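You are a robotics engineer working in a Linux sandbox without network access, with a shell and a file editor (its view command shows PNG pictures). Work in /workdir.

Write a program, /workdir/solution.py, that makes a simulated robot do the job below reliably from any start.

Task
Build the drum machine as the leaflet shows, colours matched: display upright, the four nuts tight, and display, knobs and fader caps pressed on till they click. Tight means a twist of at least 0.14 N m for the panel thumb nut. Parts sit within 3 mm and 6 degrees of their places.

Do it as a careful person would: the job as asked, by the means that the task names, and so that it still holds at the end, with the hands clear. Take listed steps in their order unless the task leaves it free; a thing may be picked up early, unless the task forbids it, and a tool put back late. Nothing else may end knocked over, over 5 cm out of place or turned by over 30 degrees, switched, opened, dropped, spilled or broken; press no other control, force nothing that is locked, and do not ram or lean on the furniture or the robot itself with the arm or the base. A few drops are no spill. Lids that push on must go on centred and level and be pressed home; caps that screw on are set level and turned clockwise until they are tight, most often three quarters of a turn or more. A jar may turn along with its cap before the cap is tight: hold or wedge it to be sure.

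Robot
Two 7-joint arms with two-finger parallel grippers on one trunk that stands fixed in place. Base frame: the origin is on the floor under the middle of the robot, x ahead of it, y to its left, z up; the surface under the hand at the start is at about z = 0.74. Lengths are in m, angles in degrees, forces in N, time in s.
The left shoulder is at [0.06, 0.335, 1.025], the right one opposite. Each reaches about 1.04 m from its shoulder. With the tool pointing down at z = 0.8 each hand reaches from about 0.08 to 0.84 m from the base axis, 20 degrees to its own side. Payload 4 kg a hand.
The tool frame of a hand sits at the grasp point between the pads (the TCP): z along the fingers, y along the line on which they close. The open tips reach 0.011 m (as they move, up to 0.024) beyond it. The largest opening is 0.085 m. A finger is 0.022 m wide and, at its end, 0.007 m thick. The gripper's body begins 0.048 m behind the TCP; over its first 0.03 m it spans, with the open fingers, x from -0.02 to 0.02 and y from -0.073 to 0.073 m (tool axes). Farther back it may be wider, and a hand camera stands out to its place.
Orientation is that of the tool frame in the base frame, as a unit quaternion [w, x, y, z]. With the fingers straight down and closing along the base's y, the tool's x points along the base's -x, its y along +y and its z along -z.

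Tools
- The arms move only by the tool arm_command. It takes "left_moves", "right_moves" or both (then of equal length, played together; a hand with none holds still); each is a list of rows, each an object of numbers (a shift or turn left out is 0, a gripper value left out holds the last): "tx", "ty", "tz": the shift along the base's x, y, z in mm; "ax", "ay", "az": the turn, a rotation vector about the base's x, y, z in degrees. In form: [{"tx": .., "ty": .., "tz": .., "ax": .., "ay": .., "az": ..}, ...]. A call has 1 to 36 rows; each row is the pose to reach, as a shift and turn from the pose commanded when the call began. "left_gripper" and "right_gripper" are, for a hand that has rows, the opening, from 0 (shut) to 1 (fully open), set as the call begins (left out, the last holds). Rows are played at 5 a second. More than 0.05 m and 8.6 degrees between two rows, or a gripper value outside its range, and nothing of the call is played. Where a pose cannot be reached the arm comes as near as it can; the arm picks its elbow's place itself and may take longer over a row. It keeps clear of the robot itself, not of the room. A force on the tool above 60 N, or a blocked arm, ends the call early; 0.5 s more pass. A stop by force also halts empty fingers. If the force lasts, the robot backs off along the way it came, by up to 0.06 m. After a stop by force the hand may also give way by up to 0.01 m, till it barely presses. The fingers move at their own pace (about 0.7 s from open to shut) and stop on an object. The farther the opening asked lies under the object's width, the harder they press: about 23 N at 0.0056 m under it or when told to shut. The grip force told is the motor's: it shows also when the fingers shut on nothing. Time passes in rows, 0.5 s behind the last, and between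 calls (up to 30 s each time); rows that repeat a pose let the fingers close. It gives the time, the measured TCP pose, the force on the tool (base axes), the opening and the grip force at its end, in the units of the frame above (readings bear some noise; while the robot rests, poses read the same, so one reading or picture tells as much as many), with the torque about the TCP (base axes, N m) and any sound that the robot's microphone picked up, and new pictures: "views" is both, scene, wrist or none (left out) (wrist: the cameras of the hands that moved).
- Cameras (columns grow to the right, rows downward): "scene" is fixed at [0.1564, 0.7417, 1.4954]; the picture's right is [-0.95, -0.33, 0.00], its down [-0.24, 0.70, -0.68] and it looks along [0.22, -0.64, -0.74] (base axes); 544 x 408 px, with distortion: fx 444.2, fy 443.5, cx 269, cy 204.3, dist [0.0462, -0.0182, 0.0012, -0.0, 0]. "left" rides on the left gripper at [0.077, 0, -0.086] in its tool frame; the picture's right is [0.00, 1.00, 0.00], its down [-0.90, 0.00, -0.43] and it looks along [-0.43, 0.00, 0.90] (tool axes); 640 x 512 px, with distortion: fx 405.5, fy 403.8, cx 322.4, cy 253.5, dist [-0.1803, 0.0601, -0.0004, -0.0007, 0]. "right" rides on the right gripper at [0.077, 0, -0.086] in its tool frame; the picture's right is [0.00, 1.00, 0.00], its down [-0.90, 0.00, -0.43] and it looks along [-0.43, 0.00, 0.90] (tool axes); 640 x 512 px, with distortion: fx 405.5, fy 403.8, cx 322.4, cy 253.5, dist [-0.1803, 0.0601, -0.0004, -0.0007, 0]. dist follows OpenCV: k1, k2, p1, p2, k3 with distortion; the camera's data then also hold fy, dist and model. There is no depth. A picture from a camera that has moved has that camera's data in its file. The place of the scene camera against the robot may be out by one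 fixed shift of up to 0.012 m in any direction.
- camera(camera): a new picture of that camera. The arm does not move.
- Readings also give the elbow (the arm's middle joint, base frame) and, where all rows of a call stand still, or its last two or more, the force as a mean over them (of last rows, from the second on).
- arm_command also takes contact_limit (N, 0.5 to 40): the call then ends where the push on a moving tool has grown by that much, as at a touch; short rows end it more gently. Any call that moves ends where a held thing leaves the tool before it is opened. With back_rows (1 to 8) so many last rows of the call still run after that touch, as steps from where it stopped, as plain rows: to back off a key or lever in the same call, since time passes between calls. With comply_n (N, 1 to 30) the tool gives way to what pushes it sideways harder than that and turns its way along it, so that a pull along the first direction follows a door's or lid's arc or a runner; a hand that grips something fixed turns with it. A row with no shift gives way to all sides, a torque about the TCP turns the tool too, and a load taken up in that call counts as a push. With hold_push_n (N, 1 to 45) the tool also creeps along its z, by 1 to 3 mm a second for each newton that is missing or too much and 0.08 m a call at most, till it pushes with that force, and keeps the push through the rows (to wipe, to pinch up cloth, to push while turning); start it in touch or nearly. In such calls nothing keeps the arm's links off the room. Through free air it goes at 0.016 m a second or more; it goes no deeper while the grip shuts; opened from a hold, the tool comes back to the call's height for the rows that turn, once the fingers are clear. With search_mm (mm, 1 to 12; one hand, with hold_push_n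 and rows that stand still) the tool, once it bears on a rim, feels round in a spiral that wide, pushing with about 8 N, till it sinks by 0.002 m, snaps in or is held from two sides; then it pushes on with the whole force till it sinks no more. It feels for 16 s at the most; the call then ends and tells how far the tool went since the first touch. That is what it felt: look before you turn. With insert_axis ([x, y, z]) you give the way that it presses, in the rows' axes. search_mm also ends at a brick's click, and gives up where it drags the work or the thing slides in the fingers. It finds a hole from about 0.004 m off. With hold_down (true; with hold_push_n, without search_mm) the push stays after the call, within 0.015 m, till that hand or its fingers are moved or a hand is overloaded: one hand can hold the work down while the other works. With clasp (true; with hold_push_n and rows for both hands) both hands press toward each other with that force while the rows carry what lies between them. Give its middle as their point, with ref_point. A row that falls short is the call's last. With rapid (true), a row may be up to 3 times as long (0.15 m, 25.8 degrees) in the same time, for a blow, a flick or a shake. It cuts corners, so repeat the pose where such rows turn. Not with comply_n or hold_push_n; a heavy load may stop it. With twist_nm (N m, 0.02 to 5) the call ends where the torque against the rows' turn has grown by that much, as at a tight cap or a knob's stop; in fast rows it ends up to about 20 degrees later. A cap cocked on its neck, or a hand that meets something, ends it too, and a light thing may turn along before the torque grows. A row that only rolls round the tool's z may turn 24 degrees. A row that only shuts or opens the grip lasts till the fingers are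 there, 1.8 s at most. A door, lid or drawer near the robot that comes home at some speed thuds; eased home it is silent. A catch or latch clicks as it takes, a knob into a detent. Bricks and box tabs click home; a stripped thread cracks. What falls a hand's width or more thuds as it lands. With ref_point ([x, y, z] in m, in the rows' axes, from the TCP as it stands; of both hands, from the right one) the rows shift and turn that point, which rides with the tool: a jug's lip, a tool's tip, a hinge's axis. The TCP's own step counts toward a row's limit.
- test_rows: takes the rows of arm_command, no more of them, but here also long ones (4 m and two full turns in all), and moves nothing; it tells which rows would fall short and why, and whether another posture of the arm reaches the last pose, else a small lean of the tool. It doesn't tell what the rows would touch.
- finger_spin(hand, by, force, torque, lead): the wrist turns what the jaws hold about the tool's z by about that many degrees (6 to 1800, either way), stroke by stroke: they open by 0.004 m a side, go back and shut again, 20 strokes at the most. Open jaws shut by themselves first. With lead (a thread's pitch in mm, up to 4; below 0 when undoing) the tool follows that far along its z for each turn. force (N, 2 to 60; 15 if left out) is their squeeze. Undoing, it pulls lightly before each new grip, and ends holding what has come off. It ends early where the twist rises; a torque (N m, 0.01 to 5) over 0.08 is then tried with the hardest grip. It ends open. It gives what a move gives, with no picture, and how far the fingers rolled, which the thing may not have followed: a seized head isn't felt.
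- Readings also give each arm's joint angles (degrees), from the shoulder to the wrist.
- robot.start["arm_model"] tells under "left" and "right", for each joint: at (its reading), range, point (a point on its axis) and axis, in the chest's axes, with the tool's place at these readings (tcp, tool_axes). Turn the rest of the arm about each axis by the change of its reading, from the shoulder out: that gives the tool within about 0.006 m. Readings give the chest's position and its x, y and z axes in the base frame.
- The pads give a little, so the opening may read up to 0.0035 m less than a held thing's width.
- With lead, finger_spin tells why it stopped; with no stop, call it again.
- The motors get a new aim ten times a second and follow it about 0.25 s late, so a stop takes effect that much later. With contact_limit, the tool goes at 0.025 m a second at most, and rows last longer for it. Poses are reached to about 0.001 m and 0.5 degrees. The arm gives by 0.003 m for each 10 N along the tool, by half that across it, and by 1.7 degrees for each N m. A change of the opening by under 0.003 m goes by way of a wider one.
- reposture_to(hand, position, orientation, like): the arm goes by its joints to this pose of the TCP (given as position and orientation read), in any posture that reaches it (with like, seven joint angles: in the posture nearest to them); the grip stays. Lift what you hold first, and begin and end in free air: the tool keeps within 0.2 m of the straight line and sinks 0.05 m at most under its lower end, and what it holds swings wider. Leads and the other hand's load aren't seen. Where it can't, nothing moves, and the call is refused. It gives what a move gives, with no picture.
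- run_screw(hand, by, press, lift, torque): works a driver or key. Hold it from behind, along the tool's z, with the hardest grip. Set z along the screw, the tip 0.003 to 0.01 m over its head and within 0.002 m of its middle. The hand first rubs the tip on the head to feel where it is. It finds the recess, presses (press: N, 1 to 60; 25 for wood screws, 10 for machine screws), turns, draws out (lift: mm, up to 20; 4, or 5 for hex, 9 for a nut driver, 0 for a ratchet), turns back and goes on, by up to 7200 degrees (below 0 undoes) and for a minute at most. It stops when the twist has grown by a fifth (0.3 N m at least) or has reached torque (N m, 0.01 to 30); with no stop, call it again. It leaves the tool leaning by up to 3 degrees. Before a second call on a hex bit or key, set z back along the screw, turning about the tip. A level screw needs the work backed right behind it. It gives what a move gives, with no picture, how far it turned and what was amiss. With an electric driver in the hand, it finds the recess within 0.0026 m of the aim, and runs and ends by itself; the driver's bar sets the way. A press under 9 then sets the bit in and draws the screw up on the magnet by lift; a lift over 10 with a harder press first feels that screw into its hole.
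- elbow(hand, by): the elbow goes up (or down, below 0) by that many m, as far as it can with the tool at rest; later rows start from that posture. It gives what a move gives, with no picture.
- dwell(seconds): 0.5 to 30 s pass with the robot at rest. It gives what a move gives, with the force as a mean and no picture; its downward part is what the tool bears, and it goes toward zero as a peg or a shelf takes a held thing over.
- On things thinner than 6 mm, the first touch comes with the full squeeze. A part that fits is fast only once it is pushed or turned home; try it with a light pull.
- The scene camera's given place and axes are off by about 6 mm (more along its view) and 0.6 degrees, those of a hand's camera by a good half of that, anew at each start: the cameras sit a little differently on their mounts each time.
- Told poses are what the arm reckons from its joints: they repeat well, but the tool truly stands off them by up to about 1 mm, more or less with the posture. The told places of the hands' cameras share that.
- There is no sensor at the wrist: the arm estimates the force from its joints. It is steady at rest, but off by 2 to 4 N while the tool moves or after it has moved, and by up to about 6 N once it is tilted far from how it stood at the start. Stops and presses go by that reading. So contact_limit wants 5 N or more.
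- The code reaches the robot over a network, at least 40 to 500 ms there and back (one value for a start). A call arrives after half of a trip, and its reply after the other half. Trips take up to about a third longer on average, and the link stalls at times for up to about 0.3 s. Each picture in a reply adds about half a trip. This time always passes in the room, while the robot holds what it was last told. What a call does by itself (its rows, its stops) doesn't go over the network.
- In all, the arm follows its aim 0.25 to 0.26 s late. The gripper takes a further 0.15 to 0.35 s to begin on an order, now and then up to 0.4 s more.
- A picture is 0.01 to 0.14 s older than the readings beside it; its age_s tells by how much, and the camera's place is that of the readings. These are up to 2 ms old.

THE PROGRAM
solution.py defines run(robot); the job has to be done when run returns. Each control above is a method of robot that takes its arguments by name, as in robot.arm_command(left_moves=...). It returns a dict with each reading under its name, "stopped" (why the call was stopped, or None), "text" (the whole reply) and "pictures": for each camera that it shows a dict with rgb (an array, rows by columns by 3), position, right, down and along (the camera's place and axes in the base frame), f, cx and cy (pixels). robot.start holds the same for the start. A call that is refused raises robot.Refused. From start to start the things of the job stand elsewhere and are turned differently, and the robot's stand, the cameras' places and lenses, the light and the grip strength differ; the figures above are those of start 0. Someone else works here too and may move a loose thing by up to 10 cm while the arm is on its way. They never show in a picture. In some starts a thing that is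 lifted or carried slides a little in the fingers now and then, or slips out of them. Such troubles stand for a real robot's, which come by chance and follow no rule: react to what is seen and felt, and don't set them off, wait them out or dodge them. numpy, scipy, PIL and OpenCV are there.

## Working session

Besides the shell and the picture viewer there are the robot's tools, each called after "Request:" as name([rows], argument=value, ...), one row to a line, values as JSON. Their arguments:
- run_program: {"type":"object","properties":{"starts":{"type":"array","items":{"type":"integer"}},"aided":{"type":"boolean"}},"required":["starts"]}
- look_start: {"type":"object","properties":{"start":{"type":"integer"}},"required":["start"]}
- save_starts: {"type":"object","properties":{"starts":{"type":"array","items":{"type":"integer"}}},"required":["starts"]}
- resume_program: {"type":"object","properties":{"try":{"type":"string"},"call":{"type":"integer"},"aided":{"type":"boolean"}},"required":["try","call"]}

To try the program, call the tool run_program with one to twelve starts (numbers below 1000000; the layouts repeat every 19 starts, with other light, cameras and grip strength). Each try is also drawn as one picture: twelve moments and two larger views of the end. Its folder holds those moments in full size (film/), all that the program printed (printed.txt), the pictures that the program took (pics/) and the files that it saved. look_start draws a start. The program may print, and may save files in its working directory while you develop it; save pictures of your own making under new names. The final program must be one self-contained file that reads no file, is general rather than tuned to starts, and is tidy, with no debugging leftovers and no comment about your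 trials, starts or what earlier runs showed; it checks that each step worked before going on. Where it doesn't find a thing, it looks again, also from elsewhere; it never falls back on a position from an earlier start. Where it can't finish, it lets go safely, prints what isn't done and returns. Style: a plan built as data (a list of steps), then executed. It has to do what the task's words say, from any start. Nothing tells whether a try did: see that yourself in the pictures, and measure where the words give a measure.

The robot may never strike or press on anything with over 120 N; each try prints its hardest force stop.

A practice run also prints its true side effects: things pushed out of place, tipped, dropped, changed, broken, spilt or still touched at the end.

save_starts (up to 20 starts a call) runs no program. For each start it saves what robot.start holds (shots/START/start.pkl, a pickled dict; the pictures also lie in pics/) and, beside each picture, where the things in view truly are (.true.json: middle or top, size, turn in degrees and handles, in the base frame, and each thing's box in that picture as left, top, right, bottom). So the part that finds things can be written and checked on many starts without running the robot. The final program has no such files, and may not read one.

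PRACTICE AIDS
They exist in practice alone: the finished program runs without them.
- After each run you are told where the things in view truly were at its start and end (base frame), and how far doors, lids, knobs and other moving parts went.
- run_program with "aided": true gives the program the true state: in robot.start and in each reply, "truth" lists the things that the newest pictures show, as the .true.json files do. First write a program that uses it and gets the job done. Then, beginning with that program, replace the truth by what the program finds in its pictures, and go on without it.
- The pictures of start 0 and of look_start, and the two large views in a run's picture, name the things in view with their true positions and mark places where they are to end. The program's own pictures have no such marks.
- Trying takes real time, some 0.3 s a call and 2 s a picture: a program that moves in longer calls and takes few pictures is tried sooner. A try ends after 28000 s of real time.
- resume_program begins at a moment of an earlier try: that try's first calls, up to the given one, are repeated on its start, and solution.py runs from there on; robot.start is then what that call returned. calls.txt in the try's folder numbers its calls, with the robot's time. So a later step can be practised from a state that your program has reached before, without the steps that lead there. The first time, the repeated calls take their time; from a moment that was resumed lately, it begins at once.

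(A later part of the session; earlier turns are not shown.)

```bash
cd /workdir; cat src/80_builder.py src/90_plan.py
```

```text
# ---------------------------------------------------------------- handling one thing

JAMMED = 0.0017     # a hand that stops this far from where it was sent has met something


class Hands:
    """Takes things up and lays them down, and knows what is in the jaws."""

    def __init__(self, rig):
        self.rig, self.bench = rig, rig.bench
        self.held = None

    def doubt(self, thing):
        """Gives up what is known of how this thing lies, so that it is looked at again."""
        if thing.kind not in SMALL_KINDS:
            self.rig.measure(thing, self.rig.arms_for(thing.place))
        elif not thing.fitted:
            thing.kind, thing.pose = None, shift(*thing.place)

    def confirm(self, thing, view, held=()):
        """Brings a thing's pose up to date with a close picture; it is a setback if that shows it elsewhere."""
        if thing in self.bench.assembly:
            thing = self.bench.deck
        kind = thing.kind
        if kind in SMALL_KINDS:
            pose, score = track([view], kind.shape, thing.pose, CLOSE_FIT, FLAT, self.bench.near(thing), shift(*thing.place))
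            if kind.turns is None and tilt(pose) < 7:
                pose = frame(thing.pose[:3, :3], pose[:3, 3])
            found = score > 0.3 and alike(kind, pose, thing.pose, 0.004, 12)
            thing.pose = pose if found else thing.pose
        else:
            found = self.bench.follow(thing, [view], 0.005 if thing is self.bench.deck else 0.012, held)
        if not found:
            self.empty()
            self.doubt(thing)
            raise Setback(f"the {kind.name} is not where it was")

    def sight(self, move):
        """Takes the open hand before the thing and looks just where it is; gives the tool's pose for the grip."""
        thing = move.thing
        self.confirm(thing, self.rig.look_from(move.arm, thing.pose @ move.grip.pose @ shift(z=-STANDOFF), move.take.opening))
        return thing.pose @ move.grip.pose

    def grasp(self, move):
        """Shuts the jaws on the thing; gives the tool's pose."""
        arm, tool = move.arm, self.sight(move)
        arm.feel(tool @ shift(z=0.005 - STANDOFF), tool)
        self.held = move
        if gap(arm.pose, tool)[0] < JAMMED and not arm.go(width=0) and move.grip.holds_at(arm.width):
            return tool
        self.rig.shunned.append(tool)
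        self.empty()
        raise Setback("the grip did not take")

    def pick_up(self, move):
        self.grasp(move)
        move.lifted = True
        move.arm.move(shift(z=0.015) @ move.arm.aim, stride=0.008)

    def let_go(self, opening):
        """Opens the jaws, draws the hand back, and gives its picture."""
        arm, self.held = self.held.arm, None
        arm.go(width=opening)
        away = arm.aim @ shift(z=-STANDOFF)
        arm.go(blend(arm.aim, away, 0.15), blend(arm.aim, away, 0.4), away, away, away, look=True)
        return arm.view()

    def lay_down(self, pose, opening):
        move = self.held
        tool = pose @ move.grip.pose
        self.rig.travel(move.arm, shift(z=HOVER) @ tool)
        move.arm.feel(tool, stride=0.004)
        move.thing.pose = pose
        self.let_go(opening)
        self.doubt(move.thing)

    def shift_aside(self, move):
        self.pick_up(move)
        self.lay_down(move.goal, move.give.opening)

    def empty(self):
        """Lets go of what is held, or sets it down; looks for it if it has slipped out."""
        move = self.held
        if move is None:
            return
        arm, thing = move.arm, move.thing
        if not move.lifted:
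            self.let_go(move.take.opening)
            return self.doubt(thing)
        arm.go(width=0)
        if arm.width > 0.004:
            return self.lay_down(Planner(self.rig, thing).refuge(move), move.take.opening)
        self.held, fallen = None, level(arm.pose @ inverse(move.grip.pose))
        arm.go(shift(z=0.06) @ arm.aim)
        if thing.kind in SMALL_KINDS:
            self.bench.parts.remove(thing)
            self.rig.search_near(fallen[:3, 3])
        else:
            thing.pose = frame(fallen[:3, :3], np.r_[fallen[:2, 3], self.bench.rests[thing.kind].pose[2, 3]])
            self.doubt(thing)

    def clear(self, zone, near, but=None):
        """Looks closely at one patch for which `zone` is true, or else takes one loose part out of it; tells whether it did."""
        parts = [part for part in self.bench.parts if not (part.fitted or part is but or self.rig.is_decoy(part)) and zone(part.place)]
        for part in sorted(parts, key=lambda part: (part.kind is not None, np.linalg.norm(part.place - near))):
            if part.kind is None:
                self.rig.study(part, self.rig.arms_for(part.place))
                return True
            move = Planner(self.rig, part, zone).removal()
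            if move:
                self.shift_aside(move)
                return True
        return False

    def grip_seen(self, view):
        """The tool's pose in the frame of what it holds, as the picture shows it."""
        kind, meant = self.held.thing.kind, view.tool @ inverse(self.held.grip.pose)
        if kind in SMALL_KINDS:
            starts = [shift(z=-slide) @ meant for slide in (0, 0.003, 0.006)]
            fits = [track([view], kind.shape, start, CLOSE_FIT, BETWEEN_JAWS, pivot=frame(view.tool[:3, :3], start[:3, 3])) for start in starts]
            seen, score = max(fits, key=lambda fit: fit[1])
            way, down, across = view.aside(kind, seen, meant), view.aside(kind, shift(z=-MM) @ meant, meant), view.tool[:3, 1]
            slide = MM * (way @ down) / (down @ down)
            pose = shift(*(across * (way @ across) - Z * slide if slide > 0.002 else way)) @ meant
        else:
            pose, score = track([view], kind.shape, meant, WIDE_FIT)
            seen = pose
        if score < 0.3 or gap(pose, meant)[0] > (0.006 if kind in SMALL_KINDS else 0.012) or gap(seen, meant)[1] > 7:
            raise Setback(f"the {kind.name} has slid in the fingers")
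        return inverse(pose) @ view.tool

    def move_at(self, thing):
        """A hand and a grip for working on a thing that is in its place."""
        move = Planner(self.rig, thing).direct(thing.pose, thing.pose) or Planner(self.rig, thing, bold=True).direct(thing.pose, thing.pose)
        if move is None:
            raise Setback(f"the {thing.kind.name} is out of reach")
        return move

    def press(self, thing, arm, force):
        """Presses on the thing from above with the shut fingers; gives how far over its known top they stay."""
        tips = level(thing.pose) @ shift(*np.array(thing.kind.thumb) * MM + Z * tip_reach(0))
        poses = [tips @ frame(turn(Z, spin) @ DOWN) for spin in (90, 270)]
        tool = max(poses, key=lambda pose: arm.posture(pose) is not None)
        self.rig.look_from(arm, shift(z=0.025) @ tool, 0)
        arm.feel(shift(z=thing.kind.rest * (thing.kind in SMALL_KINDS)) @ tool, stride=0.003)
        arm.push(force)
        height = arm.pose[2, 3] - tool[2, 3]
        arm.move(shift(z=STANDOFF) @ arm.aim)
        return height


# ---------------------------------------------------------------- building

@dataclass(eq=False)
class Seat:
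    """Where a part of this kind and colour belongs: at x, y, z (mm) on the case, the board or the panel."""
    kind: Kind
    colour: int
    base: Kind
    at: tuple
    part: Thing = None
    jammed: bool = False    # what sits there has to come off and go on anew

    def pose(self, bench):
        base = bench.large[self.base].pose
        return (base @ bench.front if self.base is CASE else base) @ shift(*np.array(self.at) * MM)


class Builder:
    """The steps of the job. Each raises a Setback unless it has seen, felt or heard that it worked."""

    def __init__(self, robot):
        self.rig = Rig(robot)
        self.bench, self.hands = self.rig.bench, Hands(self.rig)

    def survey(self):
        self.rig.survey()

    def tune_camera(self, hand):
        self.rig.tune_camera(hand)

    def take_stock(self):
        self.rig.take_stock()

    def draw_case_near(self):
        """Pulls the case towards the robot, if that is needed for the hands to reach all over it."""
        case = self.bench.large[CASE]
        spots = np.array([*POSTS.values(), *SHAFTS.values(), HEADER])
        spots = at_height(np.r_[spots, -spots], PANEL_IN_CASE + 28)

        def farthest(pose):
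            return max(min(arm.stretch(downward(spot + Z * HOVER)) for arm in self.rig.arms) for spot in carry(pose, spots))

        if farthest(case.pose) < 0.719 or case is not self.bench.deck:
            return
        way = next((way for way in np.arange(0.005, 0.12, 0.002) if farthest(case.pose @ shift(y=-way)) < 0.715), 0.12) + 0.004
        goal = case.pose @ shift(y=-way)
        lane = partial(Thing(CASE, goal @ shift(y=-0.012)).spans, margin=0.028)
        for _ in range(20):
            if not self.hands.clear(lane, case.place):
                break
        move = Planner(self.rig, case).direct(case.pose, goal)
        if move is None:
            raise Setback("the case cannot be gripped")
        self.hands.grasp(move)
        move.arm.go(goal @ move.grip.pose, stride=0.003)
        case.pose = level(move.arm.pose @ inverse(move.grip.pose))
        self.hands.let_go(0.015)
        self.rig.measure(case, [move.arm])
        if farthest(case.pose) > 0.719:
            raise Setback("the case is still too far away")

    def tell_front(self):
        """Notes which of the case's long walls is the lettered one."""
        self.bench.front = frame(turn(Z, 0 if self.rig.lettering(self.bench.large[CASE].pose) else 180))

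    def aim_at(self, seat, move, spin):
        """Hovers over the seat, and looks at it and at the held thing; gives the tool's pose with the thing seated."""
        view = self.rig.look_from(move.arm, shift(z=HOVER) @ seat.pose(self.bench) @ spin @ move.grip.pose)
        grip = self.hands.grip_seen(view)
        if seat.kind in SMALL_KINDS:
            self.hands.confirm(self.bench.deck, view, [Thing(seat.kind, view.tool @ inverse(grip))])
        else:
            grip = self.hands.grip_seen(move.arm.look(shift(z=HOVER - 0.002) @ seat.pose(self.bench) @ grip, stride=0.005))
        return seat.pose(self.bench) @ spin @ grip

    def lower(self, seat, move, spin):
        """Lowers the held thing onto its seat, pushing and feeling round if need be; tells whether it went down."""
        arm, rest, snaps = move.arm, seat.kind.rest, move.arm.snaps
        resting = shift(z=rest) @ self.aim_at(seat, move, spin)
        arm.feel(shift(z=HOVER - rest - 0.003) @ resting, shift(z=-0.001) @ resting, stride=0.0035)
        for options in ({}, {"search_mm": 3}):
            if arm.pose[2, 3] - resting[2, 3] > JAMMED and arm.snaps == snaps:
                arm.push(10, **options)
        return arm.pose[2, 3] - resting[2, 3] < 2.5 * JAMMED or arm.snaps > snaps

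    def insert(self, seat, move):
        """Takes the thing to its seat, presses it if it is one that clicks, and lets go; gives the picture after that."""
        arm, thing, kind = move.arm, move.thing, seat.kind
        spin = inverse(seat.pose(self.bench)) @ move.goal
        if kind not in SMALL_KINDS:
            self.rig.measure(self.bench.large[CASE], [arm])
        self.hands.pick_up(move)
        snaps = arm.snaps
        if not any(self.lower(seat, move, spin) for _ in range(2)):
            raise Setback(f"the {kind.name} does not go into its place")
        for options in ({}, {"search_mm": 2}):
            if kind.push and arm.snaps == snaps:
                arm.push(kind.push, **options)
        thing.pose, thing.home = seat.pose(self.bench) @ spin, kind.push > 0 and arm.snaps > snaps
        return self.hands.let_go(move.grip.width + (TIGHT_SPARE if kind in SMALL_KINDS else SPARE))

    def is_on(self, seat, pose):
        """Whether a thing in this pose is on its seat, or on the way down to it."""
        half = seat.kind.rest / 2
        off = inverse(seat.pose(self.bench)) @ pose
        return alike(seat.kind, off, shift(z=half), 0.0035 + half, 5) and np.linalg.norm(off[:2, 3]) < 0.0022

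    def looks_seated(self, seat, thing, view):
        """Whether this one picture leaves no doubt that the small part is on its seat."""
        if not self.bench.follow(self.bench.deck, [view], 0.005, [thing]):
            return False
        meant = shift(z=seat.kind.rest) @ seat.pose(self.bench)
        pose, score = track([view], seat.kind.shape, meant, CLOSE_FIT, LEVEL, self.bench.near(thing))
        return score > 0.35 and np.linalg.norm(view.aside(seat.kind, pose, meant)) < 0.0015 and alike(seat.kind, pose, meant, 0.005, 5)

    def accept(self, seat, thing):
        thing.fitted, seat.part = True, thing
        if seat.kind in SMALL_KINDS:
            thing.pose = seat.pose(self.bench)

    def reject(self, seat, reason):
        """Marks the part on this seat as one to take off and put on again."""
        thing, seat.part, seat.jammed = seat.part, None, True
        thing.fitted = False
        self.hands.doubt(thing)
        raise Setback(f"the {seat.kind.name} {reason}")

    def advance(self, seat):
        """Does the next thing that brings a part nearer to this seat."""
        kind, deck = seat.kind, self.bench.deck
        thing = self.rig.find(kind, seat.colour, seat.pose(self.bench)[:3, 3]) if kind in SMALL_KINDS else self.bench.large[kind]
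        place, jammed, seat.jammed = Thing(kind, seat.pose(self.bench)), seat.jammed, False
        if self.is_on(seat, thing.pose) and not jammed:
            return self.accept(seat, thing)
        if self.hands.clear(lambda points: deck.spans(points) & place.spans(points, 0.04), place.place, thing):
            return
        move = Planner(self.rig, thing).next_move(place.pose)
        if move is None and self.hands.clear(partial(thing.spans, margin=0.05), thing.place, thing):
            return
        move = move or Planner(self.rig, thing, bold=True).next_move(place.pose)
        if move is None:
            self.hands.doubt(thing)
            raise Setback(f"there is no way to bring the {kind.name} to its place")
        if not move.seating:
            return self.hands.shift_aside(move)
        view = self.insert(seat, move)
        if kind not in SMALL_KINDS:
            self.rig.measure(thing, [move.arm])
        elif thing.home or self.looks_seated(seat, thing, view):
            self.accept(seat, thing)
        else:
            self.hands.doubt(thing)
            self.rig.study(thing, [move.arm])

    def fit(self, seat):
        """Fetches the part for this seat and puts it there."""
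        for _ in range(12):
            if seat.part is None:
                self.advance(seat)
        if seat.part is None:
            raise Setback(f"the {seat.kind.name} is not in its place yet")

    def bed_down(self, seat):
        """Sees to it that board or panel lies all the way down on its posts."""
        thing, arm = seat.part, self.rig.arms_for(seat.part.place)[0]
        for force in (8, 15, 22, None):
            corners = carry(inverse(seat.pose(self.bench)) @ thing.pose, at_height(oblong(*thing.kind.size[:2] / MM), 0))
            if corners[:, 2].max() < 0.002:
                thing.pose = level(thing.pose)
                return
            if force:
                self.hands.press(thing, arm, force)
                thing.fitted, seat.part = False, None
                self.rig.measure(thing, [arm])
                self.accept(seat, thing)
        self.reject(seat, "does not go down")

    def click_home(self, seat):
        """Presses a part that has not clicked yet till it does, or is felt to be all the way down."""
        thing = seat.part
        for force in (22, 30):
            if not thing.home:
                move = self.hands.move_at(thing)
                self.hands.sight(move)
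                snaps = move.arm.snaps
                height = self.hands.press(thing, move.arm, force)
                thing.home = move.arm.snaps > snaps or (force == 30 and height < JAMMED)
        if not thing.home:
            self.reject(seat, "does not click")

    def tighten(self, seat):
        """Runs a nut down in long strokes, and screws it on from there till the twist rises."""
        nut, thread, move = seat.part, 360 * THREAD_TURNS, self.hands.move_at(seat.part)
        arm, tool, stroke = move.arm, self.hands.grasp(move), 360
        while stroke > 180 and nut.turned + 2 * ROLL_END < thread - 90:
            stroke = arm.stroke(move.take.opening, TIGHT)
            nut.turned += stroke
        while not nut.home and nut.turned < 2.2 * thread:
            arm.move(shift(z=tool[2, 3] - arm.aim[2, 3]) @ arm.aim)
            nut.home = arm.spin(450, TIGHT if nut.turned < thread + 450 else BARELY_TIGHT)
            nut.turned += 450
        self.hands.let_go(move.take.opening)
        if not nut.home and self.hands.press(nut, arm, 8) > JAMMED:
            self.reject(seat, "does not take the thread")

    def withdraw(self):
        """Sets down what is still held, and takes both hands clear."""
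        for action in [self.hands.empty] + [partial(self.rig.park, arm) for arm in self.rig.arms]:
            try:
                action()
            except Setback as setback:
                print(f"While withdrawing: {setback}")


# ---------------------------------------------------------------- the plan

TRIES = 10


class Step:
    """What is done in one go, and begun anew after a setback. Each action is called with the builder."""

    def __init__(self, title, *actions):
        self.title, self.actions = title, actions


def mounting(title, seat, before=None, after=None):
    actions = [before, partial(Builder.fit, seat=seat), after and partial(after, seat=seat)]
    return Step(f"fit the {title}", *filter(None, actions))


def make_plan():
    """The steps of the leaflet, after those that get to know the bench."""
    plan = [Step("survey the bench", Builder.survey)]
    plan += [Step(f"calibrate the {hand} camera", partial(Builder.tune_camera, hand=hand)) for hand in reversed(HANDS)]
    plan += [Step("spot the small parts", Builder.take_stock),
             Step("make the case ready", Builder.draw_case_near, Builder.tell_front),
             mounting("board", Seat(BOARD, GREEN, CASE, (0, 0, BOARD_IN_CASE)), Builder.draw_case_near, Builder.bed_down)]
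    plan += [mounting(f"{row} {COLOUR_NAMES[colour]} pad", Seat(PAD, colour, BOARD, (x, y, 0)))
             for row, y in PAD_ROWS.items() for colour, x in PAD_COLUMNS.items()]
    plan += [mounting("display", Seat(DISPLAY, BLACK, BOARD, (*HEADER, 0)), after=Builder.click_home),
             mounting("panel", Seat(PANEL, CREAM, CASE, (0, 0, PANEL_IN_CASE)), after=Builder.bed_down)]
    plan += [mounting(f"{name} nut", Seat(NUT, YELLOW, PANEL, (*at, 0)), after=Builder.tighten) for name, at in POSTS.items()]
    plan += [mounting(f"{COLOUR_NAMES[colour]} knob", Seat(KNOB, colour, PANEL, (*at, 0)), after=Builder.click_home)
             for colour, at in SHAFTS.items()]
    plan += [mounting(f"{name} fader cap", Seat(CAP, BLACK, PANEL, (*at, 0)), after=Builder.click_home) for name, at in LEVERS.items()]
    return plan


def perform(builder, step):
    """Tries a step till it has worked; tells whether it has."""
    for _ in range(TRIES):
        try:
            builder.hands.empty()
            for action in step.actions:
                action(builder)
            return True
        except Setback as setback:
            print(f"{step.title}: {setback}")
    return False


def run(robot):
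    builder, plan = Builder(robot), make_plan()
    left = list(itertools.dropwhile(partial(perform, builder), plan))
    builder.withdraw()
    print("Not done: " + "; ".join(step.title for step in left) if left else "The drum machine is built.")
```

```bash
cd /workdir; ls dev runs; cat dev/build.sh dev/trace.py dev/replay.py dev/rp.py dev/dk.py
```

```text
dev:
bench_020_start0.pkl
bench_020_start10.pkl
bench_020_start3.pkl
bench_020_start8.pkl
build.sh
cal0.py
cl_fix0.pkl
conv.py
cr_fix0.pkl
devkit.py
dims.py
dims1.py
dims2.py
dims3.py
dims4.py
dims5.py
dk.py
exp1.py
exp2.py
exp3.py
exp4.py
exp5.py
exp6.py
exp7.py
exp8.py
exp9.py
expbase.py
fit0.py
geo.py
hands_020_start0.pkl
hands_020_start10.pkl
hands_020_start3.pkl
hands_020_start8.pkl
lib0.py
mc.py
mc2.py
mk.sh
mock.py
mont.py
montage.py
replay.py
rp.py
sheet.py
src_v020
t_ik.py
t_rec.py
tab.py
trace.py

runs:
002_start1
003_start0
004_start0
005_start0
006_start0
007_start0
008_start0
009_start0
010_start0
011_start0
012_start0
013_start0
014_start0
015_start0
016_start0
016_start1
017_start1
017_start10
018_start1
018_start3
019_start0
019_start11
019_start12
019_start13
019_start15
019_start2
019_start4
019_start5
019_start6
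019_start7
019_start8
019_start9
020_start0
020_start10
020_start3
020_start8
021_start22
021_start27
021_start34
021_start36
#!/bin/bash
# usage: build.sh [extra dev files appended]   (no argument = the final program)
cd /workdir
cat src/*.py "$@" > solution.py
python3 -m py_compile solution.py


# ---- dev tracing
import pickle as _pickle, sys as _sys, time as _time, traceback as _tb
_now=[0.0,0]; _log=[None]
def note(*a): print(f'[{_now[0]:.0f} #{_now[1]}]',*a,file=_log[0],flush=True)
def ps(T): return f"{np.round(T[:3,3]*1000,1).tolist()} hd{heading(T):.1f} t{tilt(T):.1f}"
class Recorder:
    def __init__(s,robot,path='replies.pkl'):
        s._r,s.start,s.Refused=robot,robot.start,robot.Refused; s.f=open(path,'wb') if path else None
        if s.f: _pickle.dump(robot.start,s.f)
    def __getattr__(s,name):
        def call(**k):
            _now[1]+=1
            try: r=getattr(s._r,name)(**k)
            except s.Refused as e:
                note('REFUSED',name,str(e)[:200]); s.f and _pickle.dump(str(e),s.f); raise
            _now[0]=r['time']
            if s.f: _pickle.dump(dict(r,pictures={c:dict(p,rgb=None) for c,p in r['pictures'].items()}),s.f); s.f.flush()
            h=k.get('hand') or ('left' if 'left_moves' in k else 'right')
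            extra=[l.replace(' (left hand)','').replace(' (right hand)','').replace('the force on the tool changed by as much as was asked','touch').split('; the comm')[0][:110] for l in r['text'].split('\n') if l and not l.startswith(('left','right','chest','time','picture'))]
            opts={a:b for a,b in k.items() if a in('contact_limit','hold_push_n','search_mm','twist_nm')}
            if extra or name!='arm_command' or 'hold_push_n' in k or 'twist_nm' in k: note('   ',name[:9],h,opts or '',np.round(np.array(r[h+'_position'])*1e3,1).tolist(),'F',r[h+'_contact_force'],'w',r[h+'_grip_width'],*(['Tz',r.get(h+'_ft_torque',[0]*3)[2],'j7',round(r[h+'_joint angles'][6])] if 'twist_nm' in k else []),extra)
            return r
        return call
_track=track
def track(views,shape,pose,*a,**k):
    out=_track(views,shape,pose,*a,**k); who=_sys._getframe(1).f_code.co_name
    if who=='<listcomp>': who=_sys._getframe(2).f_code.co_name
    if who=='follow': who=_sys._getframe(2).f_code.co_name+'>deck'
    if who not in('judge','grip_seen','find_large','find_table','tune_camera'): note('   ',who,f's{out[1]:.2f}',ps(inverse(pose)@out[0]))
    return out
def _wrap(cls,name,say):
    f=getattr(cls,name)
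    def g(*a,**k):
        r=f(*a,**k); t=say(r,*a); t and note(t); return r
    setattr(cls,name,g)
def _th(t): return 'none' if t is None else f"{COLOUR_NAMES.get(t.colour,'')} {t.kind.name if t.kind else 'patch'} {np.round(t.place*1e3).astype(int).tolist()} t{tilt(t.pose):.0f}"
_wrap(Sighting,'verdicts',lambda r,s:f"    seen {len(s.views)}v at {np.round(s.place*1e3).astype(int).tolist()}: "+' | '.join(f'{m:.2f} e{e:.2f} {_th(t)}' for m,e,t in r[:2]))
_wrap(Planner,'next_move',lambda m,s,*a:f"  plan {_th(s.thing)}: "+('none' if m is None else f"{m.arm.name} {'seat' if m.seating else 'stage '+ps(m.goal)} cost{m.cost:.1f} w{m.grip.width:.3f}/{m.take.opening:.3f} lean{lean_of(s.thing.pose@m.grip.pose):.0f}"))
_wrap(Hands,'grasp',lambda r,s,m:f"    grasped w{m.arm.width}")
_wrap(Hands,'press',lambda r,s,*a:f'    pressed {r*1e3:.1f}')
_wrap(Hands,'grip_seen',lambda r,s,v:f'    in hand {ps(s.held.grip.pose@inverse(r))}')
_wrap(Builder,'looks_seated',lambda r,*a:'' if r else '    does not look seated')
_wrap(Planner,'removal',lambda m,s:f'  removal {_th(s.thing)}: '+(ps(m.goal) if m else 'none'))
_wrap(Builder,'lower',lambda r,s,seat,m,spin:f"    lowered {r} {ps(inverse(seat.pose(s.bench)@spin)@m.arm.pose@inverse(m.grip.pose))} F{m.arm.force.tolist()}")
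_wrap(Rig,'lettering',lambda r,*a:f'  lettering {r}')
_wrap(Rig,'take_stock',lambda r,s:f"  case {ps(s.bench.large[CASE].pose)} stock {len(s.bench.parts)}: "+' '.join(f"{COLOUR_NAMES.get(p.colour,'k')[0]}{p.breadth*1e3:.0f}@{p.place[0]*1e3:.0f},{p.place[1]*1e3:.0f}" for p in s.bench.parts if not p.fitted))
_wrap(Rig,'tune_camera',lambda r,s,h:f"  cam {np.round(twist_of(s.arms[HANDS.index(h)].mount_error)*[1e3,1e3,1e3,57.3,57.3,57.3],1).tolist()}")
_perform,_run,_init=perform,run,Setback.__init__
def _setback(s,*a): _init(s,*a); note('!! SETBACK',*a)
Setback.__init__=_setback
def perform(b,step):
    note('STEP',step.title)
    ok=_perform(b,step)
    if not ok: note('FAILED STEP',step.title); print('FAILED STEP',step.title)
    return ok or any(w in step.title for w in ('pad','nut','knob','cap','display'))
def run(robot,path='replies.pkl',log='log.txt'):
    _log[0]=open(log,'w') if log else _sys.stdout
    try: _run(Recorder(robot,path))
    finally: note('END cpu',round(_time.process_time())); print('time',_now[0])
"""replay helpers: R=replies('020_start0'); R[n] = reply of call n (0 = start), with pictures"""
import sys,glob,pickle,types,os
os.environ['OMP_NUM_THREADS']=os.environ['OPENBLAS_NUM_THREADS']='1'
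sys.path.insert(0,'/workdir/dev')
from dk import *
class replies:
    def __init__(s,run):
        s.run=run; s.all=[]; f=open(f'/workdir/runs/{run}/replies.pkl','rb')
        while True:
            try: s.all.append(pickle.load(f))
            except EOFError: break
        s.files={}
        for c in ('left','right'):
            fs=sorted(glob.glob(f'/workdir/runs/{run}/pics/*_{c}.png'),key=lambda f:int(os.path.basename(f).split('_')[0]))
            ns=[n for n,r in enumerate(s.all) if not isinstance(r,str) and c in r['pictures']]
            assert len(fs)==len(ns),(len(fs),len(ns))
            s.files.update({(n,c):f for n,f in zip(ns,fs)})
    def __getitem__(s,n):
        r=s.all[n]
        if n and not isinstance(r,str):
            r=dict(r,pictures={c:dict(p,rgb=cv2.imread(s.files[n,c])[:,:,::-1].copy()) for c,p in r['pictures'].items()})
        return r
class Stop(BaseException): pass
class Player:
    """feeds the recorded replies to the program; raises Stop before call `until`"""
    class Refused(Exception): pass
    def __init__(s,run,until): s.R=replies(run); s.start=s.R[0]; s.n=0; s.until=until; s.sent={}
    def __getattr__(s,name):
        def call(**k):
            if s.n+1>=s.until: raise Stop
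            s.n+=1; s.sent[s.n]=(name,k); r=s.R[s.n]
            if isinstance(r,str): raise s.Refused(r)
            return r
        return call
def state(run,until):
    """the program of that run, replayed: gives its namespace, builder and player"""
    src=open(f'/workdir/runs/{run}/solution.py').read().split('# ---- dev tracing')[0]
    m=types.ModuleType('sol'); sys.modules['sol']=m; exec(compile(src,'sol','exec'),m.__dict__)
    p=Player(run,until); b=m.Builder(p)
    try:
        for st in m.make_plan():
            if not m.perform(b,st): break
    except Stop: pass
    return m,b,p
def viewat(R,n,arm):
    r=R[n]; a=types.SimpleNamespace(mount=arm.mount,mount_error=arm.mount_error,cast=arm.cast,name=arm.name,width=r[arm.name+'_grip_width']); return View(r['pictures'][arm.name],a)
def toolat(R,n,h):
    r=R.all[n]; w,x,y,z=r[h+'_orientation']; return frame(Rotation.from_quat([x,y,z,w]).as_matrix(),r[h+'_position'])
"""replays a run with hooks; m,b,p=play(run,until,hook) where hook(m,p) may patch the module before it runs"""
from replay import *
def play(run,until,hook=None,quiet=True):
    src=open(f'/workdir/runs/{run}/solution.py').read().split('# ---- dev tracing')[0]
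    m=types.ModuleType('sol'); sys.modules['sol']=m; exec(compile(src,'sol','exec'),m.__dict__)
    if quiet: m.print=lambda *a:None
    p=Player(run,until)
    if hook: hook(m,p)
    b=m.Builder(p); p.b=b
    try:
        for st in m.make_plan(): m.perform(b,st)
    except Stop: pass
    return m,b,p
import glob,pickle,types,sys
for _f in sorted(glob.glob('/workdir/src/[0-8]*.py')): exec(open(_f).read())
def load(path,fix=None):
    p=pickle.load(open('/workdir/runs/'+path+'.pkl','rb'))
    arm=types.SimpleNamespace(mount=p['mount'],mount_error=p['fix'] if fix is None else fix,width=p['width'],name=p['hand'],cast=p.get('cast',np.zeros(2)))
    return View(p,arm)
def ps(T): return f"{np.round(T[:3,3]*1000,2)} hd {heading(T):.2f} tilt {tilt(T):.2f}"
def draw(v,items,sc=2,box=None,gamma=1):
    im=cv2.resize((255*(v.rgb[:,:,::-1]/255.)**gamma).astype(np.uint8),None,fx=sc,fy=sc,interpolation=cv2.INTER_CUBIC)
    for shape,pose in items:
        idx,_=shape.visible(carry(inverse(pose),v.eye)); P=carry(pose,shape.points[idx])
        if not len(P): continue
        for u in v.project(P[v.shows(P)]):
            cv2.circle(im,(int(round((u[0]+.5)*sc-.5)),int(round((u[1]+.5)*sc-.5))),0 if sc<4 else 1,(255,0,255),-1)
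    if box is not None:
        im=cv2.copyMakeBorder(im,200*sc,200*sc,200*sc,200*sc,0); im=im[(box[1]+200)*sc:(box[3]+200)*sc,(box[0]+200)*sc:(box[2]+200)*sc]
    return im
def around(v,p,r): u=np.clip(v.project(np.array(p)),0,[640,512]).astype(int); return (u[0]-r,u[1]-r,u[0]+r,u[1]+r)
def grid(ims,cols,path='/workdir/view/a.png'):
    H=max(i.shape[0] for i in ims);W=max(i.shape[1] for i in ims)
    ims=[np.pad(i,((0,H-i.shape[0]),(0,W-i.shape[1]),(0,0))) for i in ims]
    while len(ims)%cols: ims.append(np.zeros_like(ims[0]))
    cv2.imwrite(path,np.vstack([np.hstack(ims[i:i+cols]) for i in range(0,len(ims),cols)]))
def fitdims(views,build,P,T,freepose=(),reaches=(3,2,1.5,1.5,1.2),cover=()):
    P=dict(P); keys=list(P)
    for reach in reaches:
        sh=build(**P); obs=[v.edges(sh,T,reach,cover) for v in views]; w=np.concatenate([o.weight for o in obs])
        from scipy.spatial import cKDTree
        idx=[cKDTree(sh.points).query(o.points)[1] if len(o.points) else np.zeros(0,int) for o in obs]
        def res(x):
            s=build(**{k:P[k]+x[i] for i,k in enumerate(keys)})
            st=np.zeros(6); st[list(freepose)]=x[len(keys):]; Q=nudge(T,st)
            return np.concatenate([((v.project(carry(Q,s.points[i]))-o.found)*o.across).sum(1) for v,i,o in zip(views,idx,obs)])
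        x=robust_step(res,w,reach/3,np.r_[[1.]*len(keys),FREE[list(freepose)]])
        for i,k in enumerate(keys): P[k]+=x[i]
        st=np.zeros(6); st[list(freepose)]=x[len(keys):]; T=nudge(T,st)
    print(', '.join(f'{k}={v:.2f}' for k,v in P.items()),'|',ps(T))
    return P,T
PAL=np.array([(90,0,90),(128,128,128),(120,90,60),(110,170,200),(235,245,245),(0,0,0),(0,0,255),(0,128,255),(0,255,255),(0,200,0),(255,0,0)],np.uint8)
def lab(v): im=PAL[v.labels]; im[~v.clear]=(90,0,90); return im
def startview(s,h):
    st=pickle.load(open(f'/workdir/shots/{s}/start.pkl','rb')); return View(st['pictures'][h],Arm(types.SimpleNamespace(start=st),h))

def loadsurvey(run):
    V=[load(f[14:-4]) for f in sorted(glob.glob(f'/workdir/runs/{run}/sv*.pkl'))]
    for h in HANDS:
        W=[v for v in V if v.arm.name==h]; c=find_cast(W)
        for v in W: v.arm.cast=c
    return V

def loadworld(run):
    V=[load(f[14:-4]) for f in sorted(glob.glob(f'/workdir/runs/{run}/sv*.pkl'))]
    w=pickle.load(open(f'/workdir/runs/{run}/world.pkl','rb'))
    b=Bench(); b.find_table(V)
    for k in (BOARD,PANEL,CASE): b.large[k]=Thing(k,w['large'][k.name])
    b.parts=[Thing(None,shift(*p),c,br) for p,c,br in w['cands']]
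    W=[[load(f'{run}/p{n}_{i}') for i in range(3)] for n in range(len(b.parts))]
    return b,V,W
```

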